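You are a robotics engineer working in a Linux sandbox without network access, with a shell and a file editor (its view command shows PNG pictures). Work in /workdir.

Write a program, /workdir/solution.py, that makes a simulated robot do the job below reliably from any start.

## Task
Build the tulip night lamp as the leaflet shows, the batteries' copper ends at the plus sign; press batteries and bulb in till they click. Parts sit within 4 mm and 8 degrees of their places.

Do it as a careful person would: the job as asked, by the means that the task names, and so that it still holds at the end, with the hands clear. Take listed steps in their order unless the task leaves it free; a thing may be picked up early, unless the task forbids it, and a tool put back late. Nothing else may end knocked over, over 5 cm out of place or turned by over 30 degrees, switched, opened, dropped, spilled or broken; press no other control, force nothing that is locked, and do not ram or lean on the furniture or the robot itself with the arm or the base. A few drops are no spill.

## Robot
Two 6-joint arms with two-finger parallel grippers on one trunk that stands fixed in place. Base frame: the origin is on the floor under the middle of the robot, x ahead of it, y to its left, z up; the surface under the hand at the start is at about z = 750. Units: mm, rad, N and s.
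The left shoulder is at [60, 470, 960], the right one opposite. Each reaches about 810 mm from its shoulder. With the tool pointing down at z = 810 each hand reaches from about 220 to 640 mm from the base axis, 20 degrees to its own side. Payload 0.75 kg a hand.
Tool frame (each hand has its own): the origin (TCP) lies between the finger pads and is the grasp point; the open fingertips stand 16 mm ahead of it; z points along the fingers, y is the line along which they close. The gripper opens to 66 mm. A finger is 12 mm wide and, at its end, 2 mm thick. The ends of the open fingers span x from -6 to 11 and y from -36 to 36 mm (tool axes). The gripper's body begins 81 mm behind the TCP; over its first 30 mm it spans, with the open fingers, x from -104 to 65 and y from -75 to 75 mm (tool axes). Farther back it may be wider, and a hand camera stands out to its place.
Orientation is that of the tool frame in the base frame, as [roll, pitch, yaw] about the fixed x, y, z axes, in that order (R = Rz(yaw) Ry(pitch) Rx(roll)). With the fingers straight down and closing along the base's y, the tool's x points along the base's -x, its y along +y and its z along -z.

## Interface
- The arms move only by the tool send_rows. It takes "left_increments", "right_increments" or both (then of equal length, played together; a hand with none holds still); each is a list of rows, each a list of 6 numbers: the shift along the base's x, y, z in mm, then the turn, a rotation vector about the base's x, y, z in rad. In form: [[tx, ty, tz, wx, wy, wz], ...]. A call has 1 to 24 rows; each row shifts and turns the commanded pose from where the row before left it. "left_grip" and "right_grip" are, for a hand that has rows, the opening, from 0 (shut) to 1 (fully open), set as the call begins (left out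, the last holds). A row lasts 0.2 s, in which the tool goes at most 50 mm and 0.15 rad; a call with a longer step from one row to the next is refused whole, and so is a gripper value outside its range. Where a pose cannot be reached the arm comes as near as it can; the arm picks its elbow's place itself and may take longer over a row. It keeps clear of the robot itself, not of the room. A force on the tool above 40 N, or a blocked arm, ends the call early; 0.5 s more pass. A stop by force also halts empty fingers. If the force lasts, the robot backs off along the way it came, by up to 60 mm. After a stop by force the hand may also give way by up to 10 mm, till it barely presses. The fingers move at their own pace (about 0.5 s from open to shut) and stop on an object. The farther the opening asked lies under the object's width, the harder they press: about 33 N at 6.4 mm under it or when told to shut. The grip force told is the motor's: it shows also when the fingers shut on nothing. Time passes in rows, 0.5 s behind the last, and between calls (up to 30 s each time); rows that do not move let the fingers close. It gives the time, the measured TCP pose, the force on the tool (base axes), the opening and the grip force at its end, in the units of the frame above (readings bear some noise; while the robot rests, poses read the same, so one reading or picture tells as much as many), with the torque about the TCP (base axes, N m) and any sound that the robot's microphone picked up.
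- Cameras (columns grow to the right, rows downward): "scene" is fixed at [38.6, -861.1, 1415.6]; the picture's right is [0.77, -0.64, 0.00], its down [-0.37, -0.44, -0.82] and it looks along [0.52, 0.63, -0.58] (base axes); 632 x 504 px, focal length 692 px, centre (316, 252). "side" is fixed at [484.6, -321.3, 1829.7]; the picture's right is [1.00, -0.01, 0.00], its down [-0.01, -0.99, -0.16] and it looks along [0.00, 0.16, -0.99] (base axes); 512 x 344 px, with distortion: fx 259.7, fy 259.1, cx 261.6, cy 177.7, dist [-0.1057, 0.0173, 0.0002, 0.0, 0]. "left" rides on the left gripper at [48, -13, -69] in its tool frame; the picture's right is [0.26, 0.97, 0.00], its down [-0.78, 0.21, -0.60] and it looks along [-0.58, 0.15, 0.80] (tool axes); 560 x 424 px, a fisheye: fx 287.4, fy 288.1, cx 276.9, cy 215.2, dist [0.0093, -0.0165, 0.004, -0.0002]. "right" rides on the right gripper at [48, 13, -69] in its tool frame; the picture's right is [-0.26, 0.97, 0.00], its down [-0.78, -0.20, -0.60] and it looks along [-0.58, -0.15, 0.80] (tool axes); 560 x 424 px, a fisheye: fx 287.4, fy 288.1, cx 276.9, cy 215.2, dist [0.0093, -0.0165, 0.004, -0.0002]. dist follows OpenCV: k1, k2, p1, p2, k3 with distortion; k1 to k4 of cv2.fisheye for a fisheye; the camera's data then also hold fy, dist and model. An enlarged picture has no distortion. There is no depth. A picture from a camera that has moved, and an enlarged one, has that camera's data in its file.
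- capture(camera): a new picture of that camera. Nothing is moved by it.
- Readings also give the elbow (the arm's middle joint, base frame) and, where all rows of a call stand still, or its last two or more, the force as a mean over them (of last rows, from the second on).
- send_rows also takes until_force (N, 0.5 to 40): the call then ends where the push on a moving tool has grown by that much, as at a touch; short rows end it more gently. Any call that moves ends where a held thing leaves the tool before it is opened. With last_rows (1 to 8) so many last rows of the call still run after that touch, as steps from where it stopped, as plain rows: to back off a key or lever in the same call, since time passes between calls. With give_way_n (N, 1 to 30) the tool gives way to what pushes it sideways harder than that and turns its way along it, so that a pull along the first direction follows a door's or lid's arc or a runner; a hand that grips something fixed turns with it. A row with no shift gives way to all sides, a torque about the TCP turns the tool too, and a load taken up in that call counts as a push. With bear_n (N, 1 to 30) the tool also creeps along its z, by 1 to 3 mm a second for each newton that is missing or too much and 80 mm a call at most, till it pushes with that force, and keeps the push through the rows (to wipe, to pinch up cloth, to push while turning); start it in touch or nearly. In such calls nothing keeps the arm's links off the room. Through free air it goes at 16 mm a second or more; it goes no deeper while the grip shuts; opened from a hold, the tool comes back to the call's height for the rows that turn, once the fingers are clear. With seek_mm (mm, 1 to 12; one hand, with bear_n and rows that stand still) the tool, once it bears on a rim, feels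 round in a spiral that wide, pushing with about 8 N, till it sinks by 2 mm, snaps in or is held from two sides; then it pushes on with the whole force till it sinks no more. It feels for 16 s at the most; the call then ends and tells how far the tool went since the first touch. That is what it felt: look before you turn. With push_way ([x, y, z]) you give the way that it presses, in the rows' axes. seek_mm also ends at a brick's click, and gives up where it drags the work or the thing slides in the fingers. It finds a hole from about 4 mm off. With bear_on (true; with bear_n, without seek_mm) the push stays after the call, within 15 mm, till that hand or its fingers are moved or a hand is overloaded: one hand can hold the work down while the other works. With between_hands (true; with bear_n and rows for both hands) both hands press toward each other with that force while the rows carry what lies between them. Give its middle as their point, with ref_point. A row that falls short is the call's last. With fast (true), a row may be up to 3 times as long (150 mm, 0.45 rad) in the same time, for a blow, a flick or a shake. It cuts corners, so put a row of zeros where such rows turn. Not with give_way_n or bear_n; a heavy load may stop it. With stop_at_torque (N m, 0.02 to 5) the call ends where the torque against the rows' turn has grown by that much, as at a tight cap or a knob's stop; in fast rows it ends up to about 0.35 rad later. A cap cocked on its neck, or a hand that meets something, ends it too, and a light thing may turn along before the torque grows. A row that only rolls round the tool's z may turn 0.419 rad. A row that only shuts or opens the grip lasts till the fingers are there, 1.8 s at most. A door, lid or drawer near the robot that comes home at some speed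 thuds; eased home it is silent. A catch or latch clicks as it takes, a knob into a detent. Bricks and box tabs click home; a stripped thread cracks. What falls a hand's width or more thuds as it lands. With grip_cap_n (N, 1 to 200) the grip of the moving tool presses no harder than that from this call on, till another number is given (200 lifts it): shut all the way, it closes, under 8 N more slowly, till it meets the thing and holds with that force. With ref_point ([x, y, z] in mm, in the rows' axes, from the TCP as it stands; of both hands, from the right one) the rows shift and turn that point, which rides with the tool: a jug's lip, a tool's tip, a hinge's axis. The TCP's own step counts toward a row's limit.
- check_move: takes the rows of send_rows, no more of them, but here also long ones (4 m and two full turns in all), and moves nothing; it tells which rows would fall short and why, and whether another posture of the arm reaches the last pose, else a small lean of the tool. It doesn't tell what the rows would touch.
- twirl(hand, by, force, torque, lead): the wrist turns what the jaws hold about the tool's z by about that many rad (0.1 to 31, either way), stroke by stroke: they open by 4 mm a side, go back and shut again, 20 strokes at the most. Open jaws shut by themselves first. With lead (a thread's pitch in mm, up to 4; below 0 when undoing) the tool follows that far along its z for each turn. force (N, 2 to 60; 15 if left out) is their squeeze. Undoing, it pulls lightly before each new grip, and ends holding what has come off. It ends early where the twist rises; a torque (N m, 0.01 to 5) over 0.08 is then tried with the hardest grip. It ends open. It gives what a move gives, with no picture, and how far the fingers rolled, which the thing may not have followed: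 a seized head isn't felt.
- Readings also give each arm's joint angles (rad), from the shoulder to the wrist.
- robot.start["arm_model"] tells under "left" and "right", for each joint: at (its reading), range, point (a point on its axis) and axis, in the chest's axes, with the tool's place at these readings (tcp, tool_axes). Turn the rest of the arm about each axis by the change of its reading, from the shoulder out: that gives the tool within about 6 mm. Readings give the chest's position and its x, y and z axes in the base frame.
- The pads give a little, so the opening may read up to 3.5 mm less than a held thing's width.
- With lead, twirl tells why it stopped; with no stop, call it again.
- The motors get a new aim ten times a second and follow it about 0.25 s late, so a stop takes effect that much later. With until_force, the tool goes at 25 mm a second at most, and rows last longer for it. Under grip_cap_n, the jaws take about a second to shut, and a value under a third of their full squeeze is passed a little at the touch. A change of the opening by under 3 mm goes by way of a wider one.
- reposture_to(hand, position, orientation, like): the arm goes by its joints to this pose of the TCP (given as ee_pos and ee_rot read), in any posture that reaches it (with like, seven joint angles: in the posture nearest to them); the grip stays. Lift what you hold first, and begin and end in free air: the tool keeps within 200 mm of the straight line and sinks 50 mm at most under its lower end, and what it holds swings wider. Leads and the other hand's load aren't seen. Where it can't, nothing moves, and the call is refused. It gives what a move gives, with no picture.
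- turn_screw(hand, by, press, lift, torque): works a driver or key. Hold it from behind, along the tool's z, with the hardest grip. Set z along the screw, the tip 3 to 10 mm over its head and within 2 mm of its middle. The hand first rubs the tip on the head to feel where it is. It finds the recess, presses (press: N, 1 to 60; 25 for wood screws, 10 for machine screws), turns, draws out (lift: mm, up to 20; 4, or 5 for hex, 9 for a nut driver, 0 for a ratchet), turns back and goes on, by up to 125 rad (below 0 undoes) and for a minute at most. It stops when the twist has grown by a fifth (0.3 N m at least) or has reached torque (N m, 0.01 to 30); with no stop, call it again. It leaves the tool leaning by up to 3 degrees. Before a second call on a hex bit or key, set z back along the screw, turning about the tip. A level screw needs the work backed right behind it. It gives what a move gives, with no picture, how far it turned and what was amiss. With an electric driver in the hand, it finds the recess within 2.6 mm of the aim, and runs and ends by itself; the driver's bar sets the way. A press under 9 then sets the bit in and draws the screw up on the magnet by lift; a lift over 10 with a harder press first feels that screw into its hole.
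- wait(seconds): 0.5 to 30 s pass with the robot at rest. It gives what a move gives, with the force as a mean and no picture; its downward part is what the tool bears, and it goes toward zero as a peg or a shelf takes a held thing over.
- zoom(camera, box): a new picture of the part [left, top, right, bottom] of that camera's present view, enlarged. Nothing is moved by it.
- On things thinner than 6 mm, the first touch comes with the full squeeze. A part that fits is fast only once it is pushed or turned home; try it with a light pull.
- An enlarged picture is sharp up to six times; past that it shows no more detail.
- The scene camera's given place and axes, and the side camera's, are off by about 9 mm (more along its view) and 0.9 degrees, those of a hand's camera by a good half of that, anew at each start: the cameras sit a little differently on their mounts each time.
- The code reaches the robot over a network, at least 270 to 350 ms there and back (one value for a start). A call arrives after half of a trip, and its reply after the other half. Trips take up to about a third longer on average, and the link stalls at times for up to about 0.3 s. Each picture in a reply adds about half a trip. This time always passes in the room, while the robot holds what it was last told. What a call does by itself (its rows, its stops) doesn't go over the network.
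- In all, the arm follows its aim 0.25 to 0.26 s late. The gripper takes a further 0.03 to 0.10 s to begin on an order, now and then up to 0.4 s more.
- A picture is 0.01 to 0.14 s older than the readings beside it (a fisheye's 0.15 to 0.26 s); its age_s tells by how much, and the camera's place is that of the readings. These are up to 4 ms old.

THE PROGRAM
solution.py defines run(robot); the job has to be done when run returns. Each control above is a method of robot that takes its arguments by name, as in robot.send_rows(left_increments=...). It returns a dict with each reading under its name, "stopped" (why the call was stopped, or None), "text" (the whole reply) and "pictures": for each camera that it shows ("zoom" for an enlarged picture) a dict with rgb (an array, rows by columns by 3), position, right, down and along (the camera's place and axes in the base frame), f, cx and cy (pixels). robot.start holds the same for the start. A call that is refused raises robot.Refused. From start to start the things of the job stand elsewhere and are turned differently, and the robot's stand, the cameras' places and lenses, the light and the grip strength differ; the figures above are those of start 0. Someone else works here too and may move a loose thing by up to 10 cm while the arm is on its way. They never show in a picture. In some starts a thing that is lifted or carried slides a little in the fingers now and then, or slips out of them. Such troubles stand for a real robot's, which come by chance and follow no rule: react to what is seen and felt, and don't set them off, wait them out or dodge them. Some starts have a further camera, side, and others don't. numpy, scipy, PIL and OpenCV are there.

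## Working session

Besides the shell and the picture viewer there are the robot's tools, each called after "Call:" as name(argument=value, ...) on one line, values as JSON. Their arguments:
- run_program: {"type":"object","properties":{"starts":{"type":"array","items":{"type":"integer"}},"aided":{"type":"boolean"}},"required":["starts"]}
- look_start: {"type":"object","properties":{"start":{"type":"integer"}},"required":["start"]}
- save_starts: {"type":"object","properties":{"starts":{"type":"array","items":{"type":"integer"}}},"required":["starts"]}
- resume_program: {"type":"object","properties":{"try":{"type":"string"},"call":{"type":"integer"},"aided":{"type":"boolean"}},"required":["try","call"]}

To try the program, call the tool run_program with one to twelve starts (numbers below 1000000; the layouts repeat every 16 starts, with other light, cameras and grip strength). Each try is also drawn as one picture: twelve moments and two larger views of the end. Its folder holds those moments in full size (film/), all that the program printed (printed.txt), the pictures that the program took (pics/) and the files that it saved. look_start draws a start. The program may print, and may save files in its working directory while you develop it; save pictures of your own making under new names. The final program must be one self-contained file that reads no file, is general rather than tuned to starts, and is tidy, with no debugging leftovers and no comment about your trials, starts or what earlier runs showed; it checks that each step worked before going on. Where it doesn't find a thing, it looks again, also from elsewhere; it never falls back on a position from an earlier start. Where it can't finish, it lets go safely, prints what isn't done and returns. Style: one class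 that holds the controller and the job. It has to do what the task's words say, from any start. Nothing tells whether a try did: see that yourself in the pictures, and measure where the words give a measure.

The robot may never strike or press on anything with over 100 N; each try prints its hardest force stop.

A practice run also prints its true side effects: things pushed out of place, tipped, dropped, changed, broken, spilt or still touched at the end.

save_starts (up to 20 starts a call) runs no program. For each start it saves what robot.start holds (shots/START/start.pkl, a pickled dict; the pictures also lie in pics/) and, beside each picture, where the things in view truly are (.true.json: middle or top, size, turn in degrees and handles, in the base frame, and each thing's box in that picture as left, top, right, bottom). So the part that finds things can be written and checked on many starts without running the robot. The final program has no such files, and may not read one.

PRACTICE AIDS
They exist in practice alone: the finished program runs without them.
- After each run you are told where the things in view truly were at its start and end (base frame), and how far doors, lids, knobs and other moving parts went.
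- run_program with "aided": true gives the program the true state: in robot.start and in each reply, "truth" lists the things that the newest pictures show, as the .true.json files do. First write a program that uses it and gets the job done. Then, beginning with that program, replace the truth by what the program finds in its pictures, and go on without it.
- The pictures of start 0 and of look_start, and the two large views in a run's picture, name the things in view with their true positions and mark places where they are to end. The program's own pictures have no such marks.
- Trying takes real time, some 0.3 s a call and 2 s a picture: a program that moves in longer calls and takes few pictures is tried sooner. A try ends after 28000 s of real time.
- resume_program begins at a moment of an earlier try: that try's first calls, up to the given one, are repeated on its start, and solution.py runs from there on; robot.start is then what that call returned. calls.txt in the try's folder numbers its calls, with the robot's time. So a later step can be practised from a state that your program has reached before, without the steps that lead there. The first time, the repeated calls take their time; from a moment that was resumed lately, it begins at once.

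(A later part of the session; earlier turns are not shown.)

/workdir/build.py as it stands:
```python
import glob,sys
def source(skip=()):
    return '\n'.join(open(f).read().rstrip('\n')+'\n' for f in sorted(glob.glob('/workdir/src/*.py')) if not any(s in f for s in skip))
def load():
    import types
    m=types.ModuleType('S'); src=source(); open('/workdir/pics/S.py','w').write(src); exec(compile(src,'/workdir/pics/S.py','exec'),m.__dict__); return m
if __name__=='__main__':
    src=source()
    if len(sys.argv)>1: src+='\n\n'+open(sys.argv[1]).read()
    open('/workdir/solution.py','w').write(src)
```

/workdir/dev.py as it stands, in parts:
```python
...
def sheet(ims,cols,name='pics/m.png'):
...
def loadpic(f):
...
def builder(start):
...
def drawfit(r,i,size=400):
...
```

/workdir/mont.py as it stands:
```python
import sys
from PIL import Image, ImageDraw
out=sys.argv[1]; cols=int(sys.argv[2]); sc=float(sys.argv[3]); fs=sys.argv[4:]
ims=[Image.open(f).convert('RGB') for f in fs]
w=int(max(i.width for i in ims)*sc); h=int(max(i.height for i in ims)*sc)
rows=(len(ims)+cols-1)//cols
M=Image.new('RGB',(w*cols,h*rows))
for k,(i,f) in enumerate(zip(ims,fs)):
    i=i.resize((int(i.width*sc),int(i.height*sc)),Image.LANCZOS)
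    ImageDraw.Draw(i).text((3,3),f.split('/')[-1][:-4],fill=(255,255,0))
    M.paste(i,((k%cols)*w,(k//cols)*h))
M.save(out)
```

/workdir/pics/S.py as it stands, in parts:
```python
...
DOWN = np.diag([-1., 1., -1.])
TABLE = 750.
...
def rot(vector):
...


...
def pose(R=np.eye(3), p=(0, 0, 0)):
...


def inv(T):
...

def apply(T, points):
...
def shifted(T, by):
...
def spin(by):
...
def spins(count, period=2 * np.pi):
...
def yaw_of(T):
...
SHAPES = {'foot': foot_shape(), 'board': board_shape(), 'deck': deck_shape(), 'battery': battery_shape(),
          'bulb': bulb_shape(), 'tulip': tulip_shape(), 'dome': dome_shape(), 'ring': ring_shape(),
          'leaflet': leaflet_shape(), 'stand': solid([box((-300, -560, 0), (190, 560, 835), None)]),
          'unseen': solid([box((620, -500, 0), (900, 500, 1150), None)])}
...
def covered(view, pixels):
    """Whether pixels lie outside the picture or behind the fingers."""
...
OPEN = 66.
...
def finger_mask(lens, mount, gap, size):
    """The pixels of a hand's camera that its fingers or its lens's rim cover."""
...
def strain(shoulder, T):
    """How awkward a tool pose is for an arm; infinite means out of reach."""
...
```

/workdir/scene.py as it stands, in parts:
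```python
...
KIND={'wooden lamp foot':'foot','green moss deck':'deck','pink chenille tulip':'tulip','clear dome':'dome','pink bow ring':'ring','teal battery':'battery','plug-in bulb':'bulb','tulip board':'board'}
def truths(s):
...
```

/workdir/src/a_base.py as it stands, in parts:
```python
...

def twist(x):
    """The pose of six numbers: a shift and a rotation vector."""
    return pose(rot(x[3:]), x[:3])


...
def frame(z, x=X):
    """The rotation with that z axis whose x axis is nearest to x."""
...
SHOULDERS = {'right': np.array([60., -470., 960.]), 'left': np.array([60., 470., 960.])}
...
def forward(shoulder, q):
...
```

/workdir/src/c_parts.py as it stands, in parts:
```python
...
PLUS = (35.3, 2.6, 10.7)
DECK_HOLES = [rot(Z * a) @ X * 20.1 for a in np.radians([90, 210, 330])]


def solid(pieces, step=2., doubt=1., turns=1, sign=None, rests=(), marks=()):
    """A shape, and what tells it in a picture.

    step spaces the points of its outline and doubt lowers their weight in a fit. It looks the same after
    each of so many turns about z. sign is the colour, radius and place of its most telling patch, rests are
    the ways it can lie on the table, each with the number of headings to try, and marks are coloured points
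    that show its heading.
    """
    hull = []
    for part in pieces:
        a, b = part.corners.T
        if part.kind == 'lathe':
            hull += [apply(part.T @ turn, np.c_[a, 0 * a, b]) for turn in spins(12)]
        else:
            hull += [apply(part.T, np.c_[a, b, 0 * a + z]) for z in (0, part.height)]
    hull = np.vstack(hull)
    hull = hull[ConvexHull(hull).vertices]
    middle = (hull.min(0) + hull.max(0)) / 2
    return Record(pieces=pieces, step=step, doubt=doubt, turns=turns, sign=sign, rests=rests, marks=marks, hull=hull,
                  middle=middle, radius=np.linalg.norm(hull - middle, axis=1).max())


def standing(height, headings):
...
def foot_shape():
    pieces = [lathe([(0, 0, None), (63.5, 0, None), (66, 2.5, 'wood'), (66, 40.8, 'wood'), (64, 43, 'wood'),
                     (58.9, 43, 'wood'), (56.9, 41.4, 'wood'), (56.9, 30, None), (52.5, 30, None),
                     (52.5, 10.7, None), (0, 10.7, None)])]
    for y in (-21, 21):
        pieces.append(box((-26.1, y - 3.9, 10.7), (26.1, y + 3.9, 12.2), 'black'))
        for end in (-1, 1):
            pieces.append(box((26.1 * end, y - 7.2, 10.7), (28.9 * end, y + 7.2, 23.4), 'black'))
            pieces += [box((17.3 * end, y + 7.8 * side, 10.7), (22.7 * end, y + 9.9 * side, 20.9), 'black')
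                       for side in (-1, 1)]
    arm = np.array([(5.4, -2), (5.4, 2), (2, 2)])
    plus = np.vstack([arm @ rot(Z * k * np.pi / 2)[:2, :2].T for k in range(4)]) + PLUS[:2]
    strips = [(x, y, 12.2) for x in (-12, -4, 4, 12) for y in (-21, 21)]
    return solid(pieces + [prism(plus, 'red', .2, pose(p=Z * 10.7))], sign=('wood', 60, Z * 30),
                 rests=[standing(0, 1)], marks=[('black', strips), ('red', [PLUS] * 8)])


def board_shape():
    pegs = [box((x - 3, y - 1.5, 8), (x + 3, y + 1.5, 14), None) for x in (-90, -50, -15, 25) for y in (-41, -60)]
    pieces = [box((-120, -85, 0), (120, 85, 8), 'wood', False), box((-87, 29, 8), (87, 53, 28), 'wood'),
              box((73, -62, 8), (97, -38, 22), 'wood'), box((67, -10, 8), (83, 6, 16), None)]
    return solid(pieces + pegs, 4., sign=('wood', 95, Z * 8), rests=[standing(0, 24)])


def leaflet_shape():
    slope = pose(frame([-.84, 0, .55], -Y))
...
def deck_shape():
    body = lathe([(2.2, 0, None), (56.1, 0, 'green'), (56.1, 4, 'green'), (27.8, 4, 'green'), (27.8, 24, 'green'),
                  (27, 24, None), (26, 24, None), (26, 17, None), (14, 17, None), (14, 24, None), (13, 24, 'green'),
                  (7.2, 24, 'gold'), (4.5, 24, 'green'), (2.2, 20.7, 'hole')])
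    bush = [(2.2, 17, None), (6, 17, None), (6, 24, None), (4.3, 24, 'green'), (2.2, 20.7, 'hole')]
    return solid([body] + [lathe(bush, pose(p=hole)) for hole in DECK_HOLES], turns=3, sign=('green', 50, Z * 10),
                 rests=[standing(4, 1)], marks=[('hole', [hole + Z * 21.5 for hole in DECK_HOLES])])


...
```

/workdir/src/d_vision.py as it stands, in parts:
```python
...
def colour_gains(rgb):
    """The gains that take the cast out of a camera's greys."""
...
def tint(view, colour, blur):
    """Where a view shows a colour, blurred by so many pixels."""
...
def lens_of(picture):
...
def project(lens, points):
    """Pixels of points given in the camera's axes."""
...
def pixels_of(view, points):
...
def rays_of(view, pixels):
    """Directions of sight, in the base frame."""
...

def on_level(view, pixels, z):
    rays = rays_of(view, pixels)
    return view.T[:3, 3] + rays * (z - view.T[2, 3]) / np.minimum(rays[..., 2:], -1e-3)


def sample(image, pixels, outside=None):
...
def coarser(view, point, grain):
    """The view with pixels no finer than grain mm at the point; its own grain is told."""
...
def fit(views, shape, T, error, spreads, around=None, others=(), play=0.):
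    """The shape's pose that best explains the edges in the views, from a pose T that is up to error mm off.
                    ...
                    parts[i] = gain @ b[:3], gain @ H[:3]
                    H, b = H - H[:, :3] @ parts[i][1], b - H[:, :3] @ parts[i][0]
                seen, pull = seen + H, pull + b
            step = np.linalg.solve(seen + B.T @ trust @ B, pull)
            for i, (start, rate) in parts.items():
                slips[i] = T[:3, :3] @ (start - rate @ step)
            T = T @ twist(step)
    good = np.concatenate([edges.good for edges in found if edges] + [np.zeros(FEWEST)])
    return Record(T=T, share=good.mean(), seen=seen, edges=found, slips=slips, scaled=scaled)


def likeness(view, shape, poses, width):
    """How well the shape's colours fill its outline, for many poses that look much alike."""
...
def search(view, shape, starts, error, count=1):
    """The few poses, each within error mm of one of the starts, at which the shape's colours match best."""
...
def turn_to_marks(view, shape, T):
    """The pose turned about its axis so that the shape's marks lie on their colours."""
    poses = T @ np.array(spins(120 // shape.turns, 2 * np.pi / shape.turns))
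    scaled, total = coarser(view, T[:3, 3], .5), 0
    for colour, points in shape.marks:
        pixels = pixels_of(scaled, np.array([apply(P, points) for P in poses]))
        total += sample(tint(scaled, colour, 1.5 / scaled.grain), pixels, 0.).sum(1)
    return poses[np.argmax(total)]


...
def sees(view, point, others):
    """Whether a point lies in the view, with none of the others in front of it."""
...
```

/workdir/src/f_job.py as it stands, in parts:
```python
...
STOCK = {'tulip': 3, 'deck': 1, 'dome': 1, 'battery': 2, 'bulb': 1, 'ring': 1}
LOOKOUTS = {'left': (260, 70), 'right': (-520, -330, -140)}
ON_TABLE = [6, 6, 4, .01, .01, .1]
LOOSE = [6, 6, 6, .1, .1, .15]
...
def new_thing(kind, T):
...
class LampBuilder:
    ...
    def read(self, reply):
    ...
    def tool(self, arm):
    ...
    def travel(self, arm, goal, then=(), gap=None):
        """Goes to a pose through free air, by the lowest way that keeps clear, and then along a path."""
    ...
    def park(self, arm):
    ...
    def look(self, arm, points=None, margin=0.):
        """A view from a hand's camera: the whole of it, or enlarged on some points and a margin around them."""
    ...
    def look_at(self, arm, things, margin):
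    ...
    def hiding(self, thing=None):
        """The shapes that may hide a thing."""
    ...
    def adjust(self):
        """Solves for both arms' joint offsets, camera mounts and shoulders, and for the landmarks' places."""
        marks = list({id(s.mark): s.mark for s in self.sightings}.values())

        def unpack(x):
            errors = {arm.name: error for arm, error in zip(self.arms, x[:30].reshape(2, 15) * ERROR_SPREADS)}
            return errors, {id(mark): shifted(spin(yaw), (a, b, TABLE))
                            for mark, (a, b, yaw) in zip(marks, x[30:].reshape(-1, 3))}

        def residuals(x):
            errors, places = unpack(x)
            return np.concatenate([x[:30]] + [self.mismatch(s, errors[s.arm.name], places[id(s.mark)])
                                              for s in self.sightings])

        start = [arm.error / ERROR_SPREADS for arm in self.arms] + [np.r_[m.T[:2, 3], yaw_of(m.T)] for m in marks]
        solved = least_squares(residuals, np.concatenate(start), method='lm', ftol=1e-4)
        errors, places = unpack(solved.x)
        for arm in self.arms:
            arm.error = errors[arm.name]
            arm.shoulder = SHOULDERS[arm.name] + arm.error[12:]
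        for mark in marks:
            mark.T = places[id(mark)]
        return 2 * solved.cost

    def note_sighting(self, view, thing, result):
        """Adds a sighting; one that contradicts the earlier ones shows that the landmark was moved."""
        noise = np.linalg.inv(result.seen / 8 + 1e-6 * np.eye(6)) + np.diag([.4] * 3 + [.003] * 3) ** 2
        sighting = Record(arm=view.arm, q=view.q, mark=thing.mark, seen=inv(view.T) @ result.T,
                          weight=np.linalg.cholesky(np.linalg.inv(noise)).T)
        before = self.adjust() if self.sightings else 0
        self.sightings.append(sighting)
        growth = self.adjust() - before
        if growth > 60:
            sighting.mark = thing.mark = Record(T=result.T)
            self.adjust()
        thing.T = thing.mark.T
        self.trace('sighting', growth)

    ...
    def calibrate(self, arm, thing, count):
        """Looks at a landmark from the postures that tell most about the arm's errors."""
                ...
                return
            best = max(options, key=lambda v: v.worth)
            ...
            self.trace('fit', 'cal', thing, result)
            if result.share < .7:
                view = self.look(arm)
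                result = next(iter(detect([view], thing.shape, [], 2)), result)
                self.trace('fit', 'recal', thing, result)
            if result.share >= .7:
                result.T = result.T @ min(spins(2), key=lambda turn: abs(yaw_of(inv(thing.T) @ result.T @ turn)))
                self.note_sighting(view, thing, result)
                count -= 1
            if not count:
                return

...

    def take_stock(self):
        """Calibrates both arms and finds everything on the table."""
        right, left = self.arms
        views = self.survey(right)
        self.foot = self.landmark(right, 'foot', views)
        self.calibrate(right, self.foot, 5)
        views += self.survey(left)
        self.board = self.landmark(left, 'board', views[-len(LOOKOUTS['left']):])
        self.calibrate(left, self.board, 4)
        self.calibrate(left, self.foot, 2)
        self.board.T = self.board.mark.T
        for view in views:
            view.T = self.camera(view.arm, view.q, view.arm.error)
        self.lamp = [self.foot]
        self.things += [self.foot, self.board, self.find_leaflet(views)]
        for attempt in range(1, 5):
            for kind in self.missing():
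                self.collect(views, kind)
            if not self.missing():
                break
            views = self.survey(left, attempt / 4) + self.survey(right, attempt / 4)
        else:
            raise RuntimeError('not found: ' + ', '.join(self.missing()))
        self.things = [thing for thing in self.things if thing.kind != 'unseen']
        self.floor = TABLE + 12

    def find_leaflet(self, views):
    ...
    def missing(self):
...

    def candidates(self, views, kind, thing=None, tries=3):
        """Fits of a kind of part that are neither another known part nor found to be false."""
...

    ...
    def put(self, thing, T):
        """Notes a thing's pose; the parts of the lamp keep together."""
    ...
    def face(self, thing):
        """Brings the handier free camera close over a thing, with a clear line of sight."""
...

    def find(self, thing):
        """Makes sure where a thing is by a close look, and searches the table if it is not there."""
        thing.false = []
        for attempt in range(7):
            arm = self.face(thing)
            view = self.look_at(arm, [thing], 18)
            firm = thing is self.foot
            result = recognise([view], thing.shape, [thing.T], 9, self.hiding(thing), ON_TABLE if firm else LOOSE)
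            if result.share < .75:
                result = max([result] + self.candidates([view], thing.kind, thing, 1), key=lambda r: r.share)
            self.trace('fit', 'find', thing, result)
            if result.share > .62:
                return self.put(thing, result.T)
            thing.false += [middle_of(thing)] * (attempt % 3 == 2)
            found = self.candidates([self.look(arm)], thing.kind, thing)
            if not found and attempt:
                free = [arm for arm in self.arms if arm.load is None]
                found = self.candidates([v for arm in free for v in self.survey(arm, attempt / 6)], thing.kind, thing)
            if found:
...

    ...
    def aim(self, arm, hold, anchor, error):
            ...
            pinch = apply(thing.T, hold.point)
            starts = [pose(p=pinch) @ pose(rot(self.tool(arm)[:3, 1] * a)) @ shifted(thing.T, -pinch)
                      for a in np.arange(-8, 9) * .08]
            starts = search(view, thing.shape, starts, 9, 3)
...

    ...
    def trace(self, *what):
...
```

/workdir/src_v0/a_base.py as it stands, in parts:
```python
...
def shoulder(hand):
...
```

```bash
cd /workdir && cat > b2.py <<'E'
from scene import *
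import collections
C=collections.Counter()
for s in range(16):
    tr=truths(s); o=f'{s}:'
    for t in sorted(tr,key=lambda t:t['name']):
        k=KIND.get(t['name'])
        if k: o+=' %s(%d,%d)'%(k[:3],*t['centre'][:2])
        else: C[t['name']]+=1
    print(o)
print(C)
E
python3 b2.py; python3 mont.py pics/m.png 3 1 shots/{1,3,6,8,10,14}/pics/000_scene.png
```

```text
0: dom(485,-574) dec(432,-387) rin(578,-63) tul(469,109) tul(476,34) tul(483,-40) bul(341,-239) bat(376,168) bat(416,-211) boa(434,30) foo(574,-199)
1: dom(395,-330) dec(331,-147) rin(330,-39) tul(378,215) tul(378,140) tul(378,65) bul(392,315) bat(255,229) bat(228,53) boa(335,140) foo(492,-62)
2: dom(452,-523) dec(461,-371) rin(356,-162) tul(462,117) tul(466,42) tul(469,-33) bul(589,-319) bat(411,173) bat(412,242) boa(423,40) foo(489,-175)
3: dom(539,-327) dec(379,-483) rin(504,-23) tul(365,118) tul(360,43) tul(355,-32) bul(297,10) bat(444,-209) bat(390,197) boa(317,46) foo(314,-198)
4: dom(300,-516) dec(282,-330) rin(480,-158) tul(356,172) tul(360,97) tul(364,22) bul(286,154) bat(271,212) bat(418,81) boa(318,95) foo(292,-141)
5: dom(460,-567) dec(416,-392) rin(286,-292) tul(343,150) tul(353,76) tul(363,1) bul(276,160) bat(251,-169) bat(412,69) boa(311,70) foo(482,-217)
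6: dom(397,-516) dec(591,-358) rin(417,-152) tul(440,96) tul(446,22) tul(451,-53) bul(399,13) bat(582,-17) bat(423,227) boa(403,19) foo(566,-191)
7: dom(546,-305) dec(327,-336) rin(344,-136) tul(340,116) tul(339,41) tul(338,-34) bul(355,-227) bat(281,-6) bat(384,307) boa(297,41) foo(495,-137)
8: dom(528,-593) dec(416,-406) rin(357,113) tul(478,115) tul(478,40) tul(478,-35) bul(543,-28) bat(455,173) bat(372,-189) boa(435,40) foo(512,-204)
9: dom(383,-495) dec(452,-253) rin(421,-58) tul(370,171) tul(369,96) tul(368,21) bul(467,1) bat(266,207) bat(254,-50) boa(326,96) foo(295,-169)
10: dom(582,-571) dec(410,-416) rin(374,137) tul(478,65) tul(478,-10) tul(478,-85) bul(433,-252) bat(557,21) bat(389,-199) boa(435,-10) foo(585,-230)
11: dom(425,-650) dec(321,-408) rin(452,-308) tul(377,48) tul(379,-27) tul(382,-102) bul(480,-156) bat(513,-89) bat(464,-219) boa(337,-28) foo(332,-251)
12: dom(286,-589) dec(439,-491) rin(335,-176) tul(347,82) tul(361,9) tul(374,-65) bul(333,-243) bat(307,-61) bat(291,-343) boa(319,1) foo(478,-242)
13: dom(514,-314) dec(330,-308) rin(254,-22) tul(342,237) tul(346,162) tul(350,87) bul(397,122) bat(356,-15) bat(286,211) boa(303,160) foo(438,-123)
14: dom(391,-428) dec(416,-295) rin(554,61) tul(414,262) tul(404,188) tul(393,114) bul(373,-193) bat(393,323) bat(323,-123) boa(362,194) foo(484,-58)
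15: dom(373,-506) dec(404,-367) rin(519,-101) tul(428,165) tul(428,90) tul(428,15) bul(416,251) bat(522,60) bat(445,246) boa(385,90) foo(344,-154)
Counter({'green floral tape roll': 14, 'dome board': 12, 'night lamp leaflet': 11, 'spare glue stick': 5, 'pink pipe cleaner flower': 5, 'pliers': 3, 'yellow pipe cleaner flower': 1})
```

View /workdir/pics/m.png

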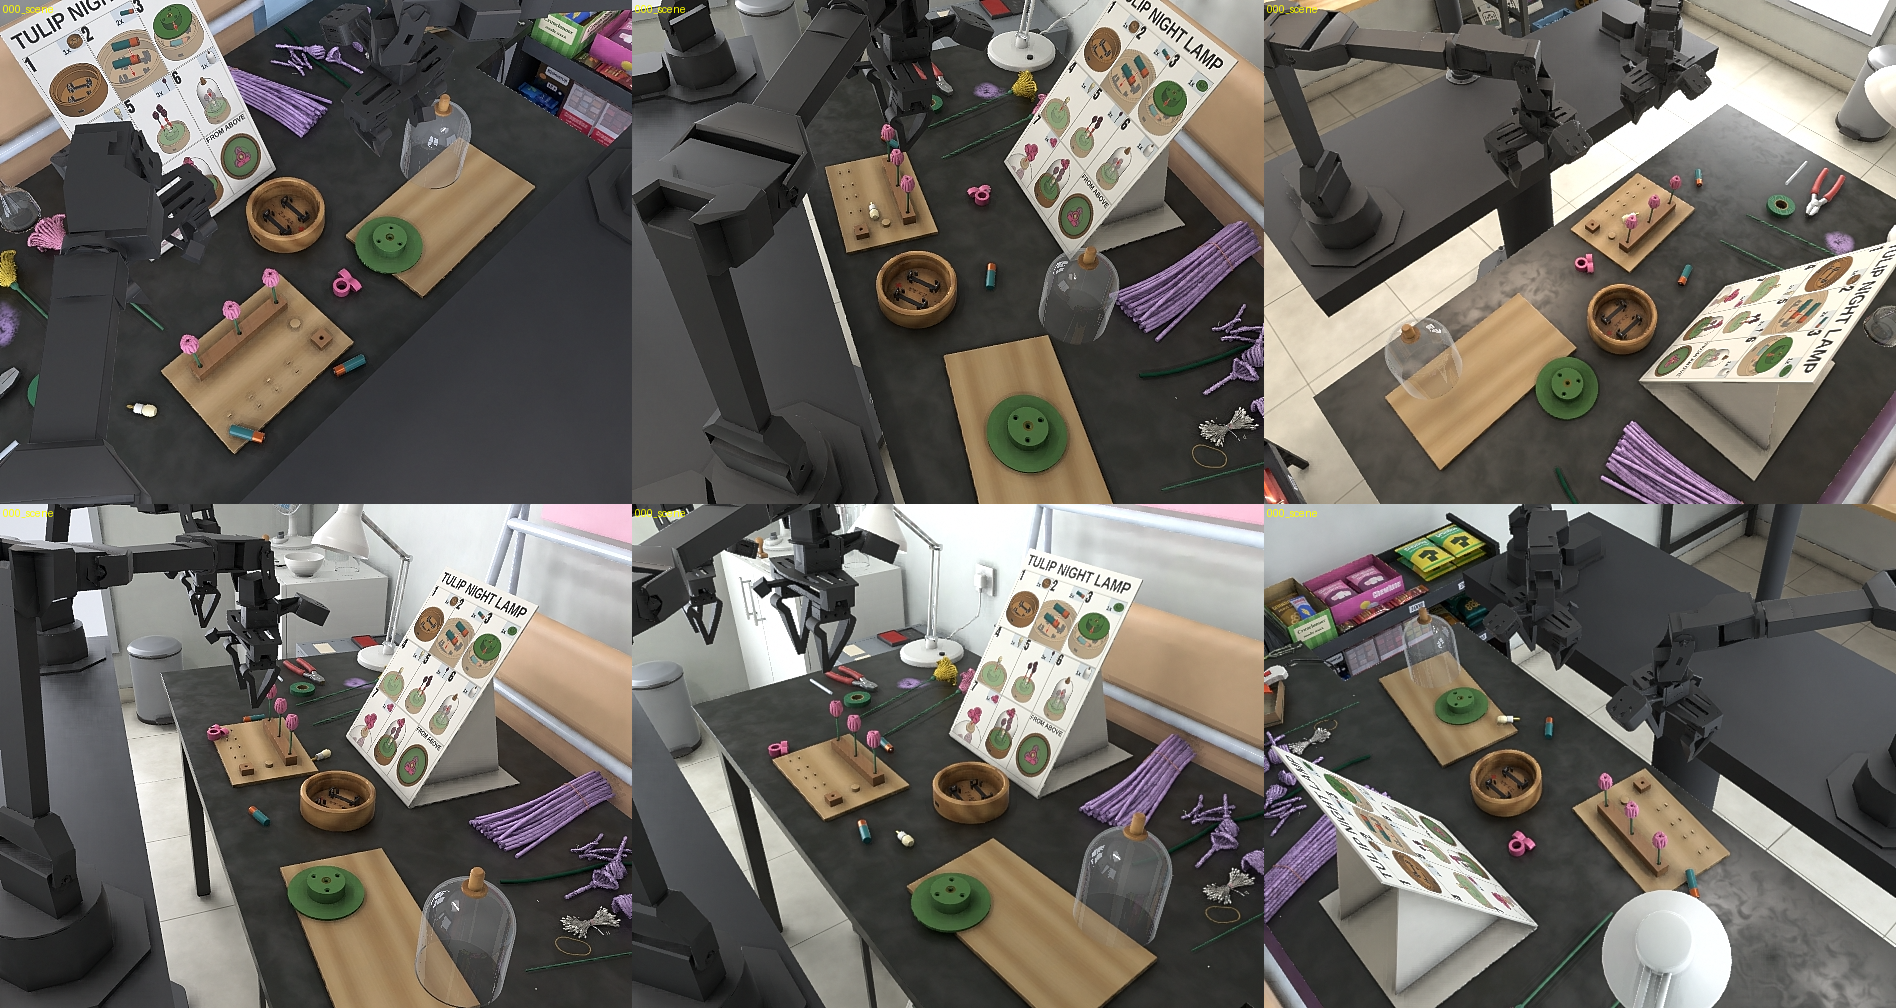

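```bash
cd /workdir && cat > ed.py <<'E'
import re
def rep(f,a,b,n=1):
    f='/workdir/src/'+f if '/' not in f and f[1]=='_' else f
    s=open(f).read(); assert s.count(a)>=1,('missing',a[:60]); assert n!=1 or s.count(a)==1,('many',a[:60]); open(f,'w').write(s.replace(a,b))
def fn(f,name,new):
    """replace a def (any indent) by new text ('' deletes)"""
    f='/workdir/src/'+f if '/' not in f and f[1]=='_' else f
    L=open(f).read().split('\n'); i=[k for k,l in enumerate(L) if re.match(r'\s*def %s\('%name,l)]; assert len(i)==1,(name,i); i=i[0]
    ind=len(L[i])-len(L[i].lstrip()); j=i+1
    while j<len(L) and (not L[j].strip() or len(L[j])-len(L[j].lstrip())>ind): j+=1
    if new.strip():
        while not L[j-1].strip(): j-=1
        L[i:j]=new.strip('\n').split('\n')
    else: L[i:j]=[]
    open(f,'w').write('\n'.join(L))
E
python3 - <<'E'
from ed import *
fn('d_vision.py','patches','''
def patches(view, colour, radius, level):
    """Places at a level where the view shows a patch of that colour and about that size, best first."""
    cell = max(2.5, radius / 8)
    xs, ys = np.arange(170, 700, cell), np.arange(-330, 330, cell) + view.T[1, 3]
    grid = np.stack(np.broadcast_arrays(xs[:, None], ys[None], level), -1)
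    image = sample(tint(view, colour, .6), pixels_of(view, grid), 0.)
    inside, around = (cv2.GaussianBlur(image, (0, 0), k * radius / cell) for k in (.6, 1.5))
    score = inside - around
    peaks = np.argwhere((score > .04) & (score == cv2.dilate(score, np.ones((int(2 * radius / cell),) * 2))))
    return [grid[i, j] for i, j in sorted(peaks, key=lambda peak: -score[tuple(peak)])]
''')
fn('d_vision.py','recognise','''
def recognise(view, shape, starts, error, others, spreads):
    """The best fit of a shape from any of the starts; its heading is then set by its marks."""
    starts = search(view, shape, starts, error, 3)
    best = max((fit([view], shape, T, 5, spreads, others=others) for T in starts), key=lambda r: r.share)
    if shape.marks:
        best = fit([view], shape, turn_to_marks(view, shape, best.T), 2, spreads, others=others)
    return best
''')
fn('d_vision.py','detect','')
fn('d_vision.py','on_level','')
fn('f_job.py','survey','''
    def survey(self, arms):
        """Yields whole views of the table from above; each further round strays more from the usual lookouts."""
        for stray, arm in product((0, .5, 1), arms):
            self.park(arm.other)
            for y in sorted(LOOKOUTS[arm.name], key=lambda y: abs(y - self.tool(arm)[1, 3])):
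                x, across, yaw = self.random.uniform(-1, 1, 3) * stray * (60, 60, .9)
                heading = .3 * np.arctan2(y - arm.shoulder[1], 240) + yaw
                self.travel(arm, pose(rot(Z * heading) @ DOWN, (310 + x, y + across, 1075)), gap=OPEN)
                yield self.look(arm)

    def detect(self, view, kind, thing=None):
        """Looks closely at the likeliest unexplained patches of a kind's colour; gives the first that is one."""
        shape, others = SHAPES[kind], self.hiding(thing)
        colour, radius, patch = shape.sign
        for rest, headings in shape.rests:
            offset = apply(rest, patch)
            places = [place for place in patches(view, colour, radius, TABLE + offset[2]) if sees(view, place, others)]
            for place in places[:3]:
                starts = [pose(p=place) @ turn @ shifted(rest, -offset) for turn in spins(headings)]
                close = self.look(view.arm, np.vstack([apply(T, shape.hull) for T in starts]), 12)
                result = recognise(close, shape, starts, 6 + radius / 3, others, [8, 8, 8, .07, .07, .15])
                self.trace('fit', 'detect', new_thing(kind, starts[0]), result)
                if result.share > SURE:
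                    return result
        return None
''')
rep('d_vision.py','return Record(T=T, share=good.mean(),','return Record(T=T, view=views[0], share=good.mean(),')
rep('f_job.py','ON_TABLE = [','RACK = [(x, 41, 8) for x in (-75, 0, 75)]\nSURE = .68\nON_TABLE = [')
fn('f_job.py','note_sighting','''
    def note_sighting(self, thing, result):
        """Adds a sighting; one that contradicts the earlier ones shows that the landmark was moved."""
        view = result.view
        noise = np.linalg.inv(result.seen / 8 + 1e-6 * np.eye(6)) + np.diag([.4] * 3 + [.003] * 3) ** 2
        sighting = Record(arm=view.arm, q=view.q, mark=thing.mark, seen=inv(view.T) @ result.T,
                          weight=np.linalg.cholesky(np.linalg.inv(noise)).T)
        before = self.adjust() if self.sightings else 0
        self.sightings.append(sighting)
        growth = self.adjust() - before
        if growth > 60:
            sighting.mark = thing.mark = Record(T=result.T)
            self.adjust()
        thing.T = thing.mark.T
        self.trace('sighting', growth)
''')
fn('f_job.py','landmark','''
    def landmark(self, arm, kind):
        """Finds a large thing before the arm is calibrated."""
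        for view in self.survey([arm]):
            result = self.detect(view, kind)
            if result:
                thing = new_thing(kind, result.T)
                thing.mark = Record(T=result.T)
                self.note_sighting(thing, result)
                return thing
        raise RuntimeError(f'the {kind} was not found')
''')
rep('f_job.py','''            if result.share < .7:
                view = self.look(arm)
                result = next(iter(detect([view], thing.shape, [], 2)), result)
                self.trace('fit', 'recal', thing, result)
            if result.share >= .7:
                result.T = result.T @ min(spins(2), key=lambda turn: abs(yaw_of(inv(thing.T) @ result.T @ turn)))
                self.note_sighting(view, thing, result)
''','''            if result.share < SURE:
                result = self.detect(self.look(arm), thing.kind)
            if result:
                result.T = result.T @ min(spins(2), key=lambda turn: abs(yaw_of(inv(thing.T) @ result.T @ turn)))
                self.note_sighting(thing, result)
''')
fn('f_job.py','take_stock','''
    def take_stock(self):
        """Calibrates both arms and finds everything on the table."""
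        right, left = self.arms
        self.foot = self.landmark(right, 'foot')
        self.calibrate(right, self.foot, 5)
        self.board = self.landmark(left, 'board')
        self.calibrate(left, self.board, 4)
        self.calibrate(left, self.foot, 2)
        self.board.T = self.board.mark.T
        leaflet, scores = new_thing('leaflet', LEAFLET_PLACES[0]), 0
        self.lamp = [self.foot]
        self.things += [self.foot, self.board, leaflet] + [new_thing('tulip', self.board.T @ pose(p=p)) for p in RACK]
        for view in self.survey([left, right]):
            scores += likeness(coarser(view, leaflet.T[:3, 3], 4), leaflet.shape, LEAFLET_PLACES, 10)
            leaflet.T = LEAFLET_PLACES[np.argmax(scores)]
            for kind in STOCK:
                while kind in self.missing() and (result := self.detect(view, kind)):
                    self.things.append(new_thing(kind, result.T))
            if not self.missing():
                break
        else:
            raise RuntimeError('not found: ' + ', '.join(self.missing()))
        self.things = [thing for thing in self.things if thing.kind != 'unseen']
        self.floor = TABLE + 12
''')
fn('f_job.py','find_leaflet',''); fn('f_job.py','candidates',''); fn('f_job.py','collect','')
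rep('f_job.py','SURE = .68\n','''LEAFLET_PLACES = [shifted(spin(yaw), (x, y, TABLE))
                  for x, y, yaw in product(range(760, 470, -10), range(-360, 361, 20), (-.2, -.1, 0, .1, .2))]
SURE = .68
''')
fn('f_job.py','find','''
    def find(self, thing):
        """Makes sure where a thing is by a close look, and searches the table if it is not there."""
        for attempt in range(6):
            arm = self.face(thing)
            spreads = ON_TABLE if thing is self.foot else LOOSE
            result = recognise(self.look_at(arm, [thing], 18), thing.shape, [thing.T], 9, self.hiding(thing), spreads)
            self.trace('fit', 'find', thing, result)
            if result.share > SURE - .04 * attempt:
                return self.put(thing, result.T)
            result = self.detect(self.look(arm), thing.kind, thing)
            if attempt and not result:
                free = [arm for arm in self.arms if arm.load is None]
                result = next(filter(None, (self.detect(view, thing.kind, thing) for view in self.survey(free))), None)
            if result:
                self.put(thing, result.T)
        raise RuntimeError(f'the {thing.kind} was lost')
''')
E
python3 build.py trace.py && python3 -c "import solution"
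```

```text
(no output)
```

Call:
run_program(starts=[11], aided=true)

```text
start 11: the program ran to its end; ended at 109 s after 37 calls; force stops 0; side effects: none; picture: runs/012_start11/film.png
truly, at the start (base frame, mm): wooden lamp foot middle [332.0, -251.0, 771.0], turned -3.0 degrees; green moss deck middle [321.0, -408.0, 770.0], turned 105.0 degrees; pink chenille tulip middle [377.0, 48.0, 810.0], turned -88.0 degrees; pink chenille tulip middle [379.0, -27.0, 810.0], turned -88.0 degrees; pink chenille tulip middle [382.0, -102.0, 810.0], turned -88.0 degrees; clear dome middle [425.0, -650.0, 842.0], turned -88.0 degrees; pink bow ring middle [452.0, -308.0, 757.0], turned -95.0 degrees; teal battery middle [513.0, -89.0, 757.0], turned 59.0 degrees; teal battery middle [464.0, -219.0, 757.0], turned -159.0 degrees; plug-in bulb middle [480.0, -156.0, 757.0], turned 36.0 degrees; tulip board middle [337.0, -28.0, 764.0], turned -88.0 degrees; green floral tape roll middle [510.0, 245.0, 756.0], turned -90.0 degrees; night lamp leaflet middle [686.0, -160.0, 926.0], turned -87.0 degrees; dome board middle [374.0, -544.0, 754.0], turned -98.0 degrees; pink pipe cleaner flower middle [608.0, 80.0, 769.0], turned -84.0 degrees; spare glue stick middle [475.0, 370.0, 753.0], turned -86.0 degrees
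truly, at the end (base frame, mm): wooden lamp foot middle [332.0, -251.0, 771.0], turned -3.0 degrees; green moss deck middle [321.0, -408.0, 770.0], turned 105.0 degrees; pink chenille tulip middle [377.0, 48.0, 810.0], turned -88.0 degrees; pink chenille tulip middle [379.0, -27.0, 810.0], turned -88.0 degrees; pink chenille tulip middle [382.0, -102.0, 810.0], turned -88.0 degrees; clear dome middle [425.0, -650.0, 842.0], turned -88.0 degrees; pink bow ring middle [452.0, -308.0, 757.0], turned -95.0 degrees; teal battery middle [513.0, -89.0, 757.0], turned 59.0 degrees; teal battery middle [464.0, -219.0, 757.0], turned -159.0 degrees; plug-in bulb middle [480.0, -156.0, 757.0], turned 36.0 degrees; dome board middle [374.0, -544.0, 754.0], turned -98.0 degrees; spare glue stick middle [475.0, 370.0, 753.0], turned -86.0 degrees; pliers middle [548.0, 348.0, 758.0], turned -80.0 degrees; green floral tape roll middle [510.0, 245.0, 756.0], turned -90.0 degrees
[4 7s] fit detect foot 0.05 moved [ -9.6 -23.6   6.2  -2.    1.2  -0. ] vs [  46.3 -260.4    6.7]
[5 7s] fit detect foot 0.87 moved [-0.   6.5  5.1  1.5 -1.8 -4.7] vs [9.8 8.4 5.6]
[5 7s] sighting 0.62
[7 18s] fit cal foot 0.85 moved [ 6.6  6.2  5.   0.8 -0.5  0.3] vs [1.  2.3 5.4]
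[7 18s] sighting 1.14
[9 26s] fit cal foot 0.78 moved [-5.  -4.5 -2.  -0.7  0.4  0.1] vs [-11.3  -4.8  -1.5]
[9 26s] sighting 4.06
[11 34s] fit cal foot 0.96 moved [-0.8 -0.2 -0.6  0.2  0.2 -0.1] vs [-9.4  0.4 -0.1]
[11 34s] sighting 1.02
[13 42s] fit cal foot 0.77 moved [ 0.3  0.3 -0.  -0.1 -0.   0.1] vs [-8.2  1.2  0.5]
[13 42s] sighting 0.84
[15 49s] fit cal foot 0.79 moved [ 0.8 -0.8  0.2 -0.3  0.  -0. ] vs [-7.4  0.3  0.7]
[15 49s] sighting 3.62
[19 58s] fit detect board 0.49 moved [  3.5  17.8  -6.4  -2.4   2.8 -90.3] vs [27.3 -5.3 -6.5]
[22 65s] fit detect board 0.33 moved [ 17.6 -23.3  -3.9  -1.    1.2 -77.7] vs [29.1 -4.6 -3.9]
[23 65s] fit detect board 0.12 moved [  18.8  -26.4   23.9    1.3   -4.8 -165. ] vs [ 374.  -173.1   23.9]
[26 76s] fit detect board 0.31 moved [ 15.4 -18.8  16.2   6.6   3.7  90. ] vs [28.1 -1.7 16.1]
[29 84s] fit detect board 0.42 moved [-26.1 -50.2  10.5  -2.9   3.3 -83.3] vs [33.5 39.6 10.5]
[32 91s] fit detect board 0.40 moved [  7.9 -20.9  -9.4   1.4   3.9  91.3] vs [55.5 -4.7 -9.5]
[35 97s] fit detect board 0.33 moved [-12.6 -14.3  -0.7   1.   -0.4 103.7] vs [ 22.4 -14.9  -0.7]
[36 97s] fit detect board 0.34 moved [ 30.   11.3 -43.8  -0.6  -0.8 134.8] vs [  76.6 -226.8  -43.8]
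Stopped: the board was not found. Not in the lamp: tulip, deck, dome, battery, bulb, ring.
[37 109s] end cpu 42.571971395
```

```bash
cd /workdir; ls runs/012_start11 runs/012_start11/pics | tr '\n' ' '; python3 mont.py pics/m.png 5 1 runs/012_start11/f0{07,13,15,19,22,26,29,32,35,04}_*.jpg
```

```text
runs/012_start11: calls.txt f004_001_detect_foot.jpg f005_002_detect_foot.jpg f007_003_cal_foot.jpg f009_004_cal_foot.jpg f011_005_cal_foot.jpg f013_006_cal_foot.jpg f015_007_cal_foot.jpg f019_008_detect_board.jpg f022_009_detect_board.jpg f023_010_detect_board.jpg f026_011_detect_board.jpg f029_012_detect_board.jpg f032_013_detect_board.jpg f035_014_detect_board.jpg f036_015_detect_board.jpg film film.png pics printed.txt solution.py views.pkl  runs/012_start11/pics: 000_left.json 000_left.png 000_right.json 000_right.png 000_scene.json 000_scene.png 000_side.json 000_side.png 004_right.json 004_right.png 005_zoom.json 005_zoom.png 006_zoom.json 006_zoom.png 009_zoom.json 009_zoom.png 012_zoom.json 012_zoom.png 015_zoom.json 015_zoom.png 018_zoom.json 018_zoom.png 021_zoom.json 021_zoom.png 025_left.json 025_left.png 026_zoom.json 026_zoom.png 029_left.json 029_left.png 030_zoom.json 030_zoom.png 031_zoom.json 031_zoom.png 034_left.json 034_left.png 035_zoom.json 035_zoom.png 038_left.json 038_left.png 039_zoom.json 039_zoom.png 042_left.json 042_left.png 043_zoom.json 043_zoom.png 046_left.json 046_left.png 047_zoom.json 047_zoom.png 048_zoom.json 048_zoom.png 
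```

View /workdir/pics/m.png

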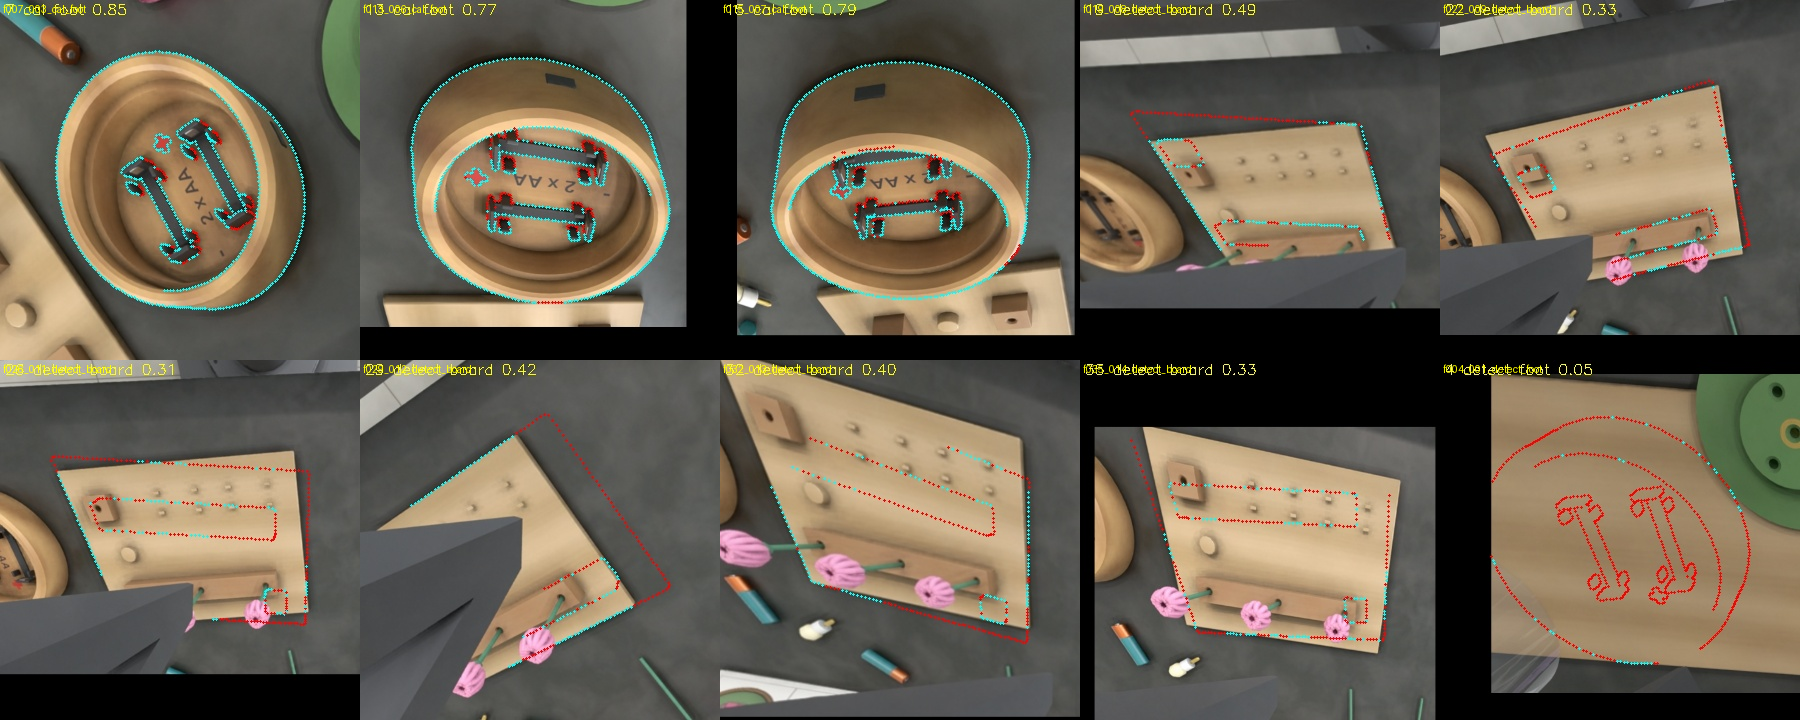

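```bash
cd /workdir && cat > b3.py <<'E'
from scene import *
b=builder(11); ims=[]
xs,ys=np.arange(200,660,4.),np.arange(-760,460,4.)
grid=np.stack(np.broadcast_arrays(xs[:,None],ys[None],760.),-1)
arm=b.arms[0]
for gap,tilt,yaw,x in ((66,0,0,310),(0,0,0,310),(0,.3,0,340),(0,-.3,0,340),(0,0,1.57,400),(0,0,-1.57,400),(66,.35,0,380),(0,.45,0,420)):
    T=pose(rot(Z*yaw)@rot(-Y*tilt)@DOWN,(x,-300,1075)); v=Record(lens=arm.lens,T=T@arm.mount,mask=finger_mask(arm.lens,arm.mount,gap,arm.size))
    d=np.linalg.norm(grid-v.T[:3,3],axis=2); im=np.repeat(((~covered(v,pixels_of(v,grid)))*np.where(d<520,255,120)).astype(np.uint8)[::-1,::-1,None],3,2).copy()
    cv2.putText(im,'%s %s %s %s s%.1f'%(gap,tilt,yaw,x,strain(arm.shoulder,T)),(2,12),0,.4,(255,0,0)); im[-1]=im[:,-1]=(0,0,255); ims.append(im)
sheet(ims,3)
E
python3 b3.py
```

```text
(no output)
```

View /workdir/pics/m.png

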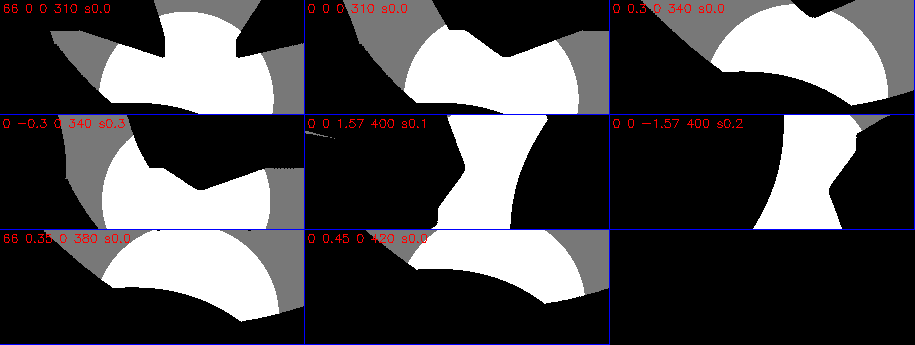

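```bash
cd /workdir && python3 - <<'E'
from ed import *
fn('f_job.py','survey','''
    def survey(self, arms):
        """Yields whole views of the table from above; each further round strays more from the usual lookouts."""
        for stray, arm in product((0, .5, 1), arms):
            self.park(arm.other)
            lookouts = sorted(LOOKOUTS[arm.name], key=lambda y: abs(y - self.tool(arm)[1, 3]))
            for y, tilt in product(lookouts, (0, .3)):
                x, across, yaw = self.random.uniform(-1, 1, 3) * stray * (40, 80, .8)
                R = rot(Z * (.2 * np.arctan2(y - arm.shoulder[1], 240) + yaw)) @ rot(-Y * tilt) @ DOWN
                self.travel(arm, pose(R, (310 + 100 * tilt + x, y + across, 1075)), gap=4)
                yield self.look(arm)
''')
fn('d_vision.py','search','''
def search(view, shape, starts, error, count=1, turn=0.):
    """The few poses at which the shape's colours match best, each within error mm and a turn of one of the starts."""
    middle = apply(starts[0], shape.middle)
    steps, scaled, found = np.linspace(-error, error, 11), coarser(view, middle, error / 16), []
    shifts = np.array(list(product(steps, steps, steps[2::3]))) @ frame(middle - view.T[:3, 3]).T
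    for T in starts:
        poses = np.tile(T, (len(shifts), 1, 1))
        poses[:, :3, 3] += shifts
        scores = likeness(scaled, shape, poses, min(error / 4, 2.5 * shape.step))
        found.append((scores.max(), poses[scores.argmax()]))
    best = [T for _, T in sorted(found, key=lambda item: -item[0])[:count]]
    if error < 9:
        return best
    turns = {-2 * turn / 3, 0, 2 * turn / 3}
    return [search(view, shape, [swung(T, apply(T, shape.middle), Z * a) for a in turns], error / 3, 1, turn / 3)[0]
            for T in best]
''')
rep('a_base.py','def twist(x):','''def swung(T, point, by):
    """The pose turned about a point by a rotation vector."""
    return pose(rot(by), point) @ shifted(T, -point)


def twist(x):''')
fn('d_vision.py','recognise','''
def recognise(view, shape, starts, error, others, spreads):
    """The best fit of a shape from any of the starts, which differ in heading; its marks then set the heading."""
    starts = search(view, shape, starts, error, 3, np.pi / len(starts) * (len(starts) > 1))
    best = max((fit([view], shape, T, 3 + shape.radius / 20, spreads, others=others) for T in starts),
               key=lambda result: result.share)
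    if shape.marks:
        best = fit([view], shape, turn_to_marks(view, shape, best.T), 2, spreads, others=others)
    return best
''')
rep('d_vision.py','''    poses = T @ np.array(spins(120 // shape.turns, 2 * np.pi / shape.turns))
''','''    poses = T @ np.array(spins(shape.headings, 2 * np.pi / shape.turns))
''')
rep('c_parts.py','rests=(), marks=()):','rests=(), marks=(), headings=1):')
rep('c_parts.py','that show its heading.','that tell which of so many headings it has.')
rep('c_parts.py','''    return Record(pieces=pieces, step=step, doubt=doubt, turns=turns, sign=sign, rests=rests, marks=marks, hull=hull,
                  middle=middle, radius''','''    return Record(pieces=pieces, step=step, doubt=doubt, turns=turns, sign=sign, rests=rests, marks=marks,
                  headings=headings, hull=hull, middle=middle, radius''')
rep('c_parts.py',"('red', [PLUS] * 8)])","('red', [PLUS] * 8)], headings=120)")
rep('c_parts.py',"for hole in DECK_HOLES])])","for hole in DECK_HOLES])], headings=40)")
rep('c_parts.py',"rests=[standing(0, 24)])\n\n\ndef leaflet","rests=[standing(0, 24)],\n                 marks=[('pink', [hole + 91 * Z for hole in RACK])], headings=2)\n\n\ndef leaflet")
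rep('f_job.py','RACK = [(x, 41, 8) for x in (-75, 0, 75)]\n','')
rep('c_parts.py','DECK_HOLES = ','RACK = np.array([(x, 41, 8) for x in (-75, 0, 75)])\nDECK_HOLES = ')
rep('f_job.py','''                result.T = result.T @ min(spins(2), key=lambda turn: abs(yaw_of(inv(thing.T) @ result.T @ turn)))
''','')
rep('f_job.py','''            starts = [pose(p=pinch) @ pose(rot(self.tool(arm)[:3, 1] * a)) @ shifted(thing.T, -pinch)
                      for a in np.arange(-8, 9) * .08]''','''            starts = [swung(thing.T, pinch, self.tool(arm)[:3, 1] * a) for a in np.arange(-8, 9) * .08]''')
E
cat >> dev.py <<'E'

def runview(run,n,S=None):
    """the view of look call n in a traced run"""
    V=pickle.load(open(f'runs/{run}/views.pkl','rb')); i=[k for k,v in enumerate(V) if v['n']==n][0]; r=V[i]
    f=[f for f in sorted(glob.glob(f'runs/{run}/pics/*.png')) if '/000_' not in f][i]; p=loadpic(f); p0=loadpic(f'runs/{run}/pics/000_{r["hand"]}.png')
    v=Record(lens=lens_of(p),T=r['T'],tints={},tone=cv2.GaussianBlur(p['rgb']*colour_gains(p0['rgb']),(0,0),.6),rec=r,q=r['q'],rgb=p['rgb'],whole='model' in p)
    tool=forward(SHOULDERS[r['hand']]+r['error'][12:],r['q']+r['error'][:6]); v.tool=tool
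    m=finger_mask(lens_of(p0),inv(tool)@v.T,r['gap'],p0['rgb'].shape[:2])
    if not v.whole:
        grid=np.stack(np.meshgrid(np.arange(560),np.arange(560)),-1); m=sample(m,project(lens_of(p0),rays_of(v,grid)@v.T[:3,:3]),1.)
    v.mask=m; return v
E
cat > b4.py <<'E'
from dev import *
ims=[]
for n in (18,21,25,28,31,34):
    v=runview('012_start11',n); c=runview('012_start11',n+1); sh=SHAPES['board']; t0=time.time()
    place=patches(v,'wood',95,758)[0]; starts=[pose(p=place)@t@pose(p=-8*Z) for t in spins(24)]
    r=recognise(c,sh,starts,38,[],[8,8,8,.07,.07,.15]); print(n,place,r.share,r.T[:3,3],np.degrees(yaw_of(r.T)),time.time()-t0); ims.append(drawfit(r,0))
sheet(ims,3)
E
OMP_NUM_THREADS=1 python3 b4.py
```

```text
18 [360.   -51.05 758.  ] 0.9107142857142857 [376.68 -32.79 741.66] -83.33369988234674 3.3849005699157715
21 [348.12  -9.27 758.  ] 0.8057553956834532 [360.64 -35.48 752.04] -82.93926535718192 3.13578200340271
25 [348.12 -10.38 758.  ] 0.875 [363.33 -34.98 752.85] -83.14128932280505 2.7437264919281006
28 [395.62  61.75 758.  ] 0.4090909090909091 [369.5   11.67 761.05] -83.31333569621863 3.239245891571045
31 [383.75 -12.17 758.  ] 0.42948717948717946 [402.39 -27.33 750.44] -83.0433434803181 3.2583634853363037
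34 [371.88 -28.44 758.  ] 0.7250859106529209 [363.87 -39.24 747.75] -82.787454986478 3.518260955810547
```

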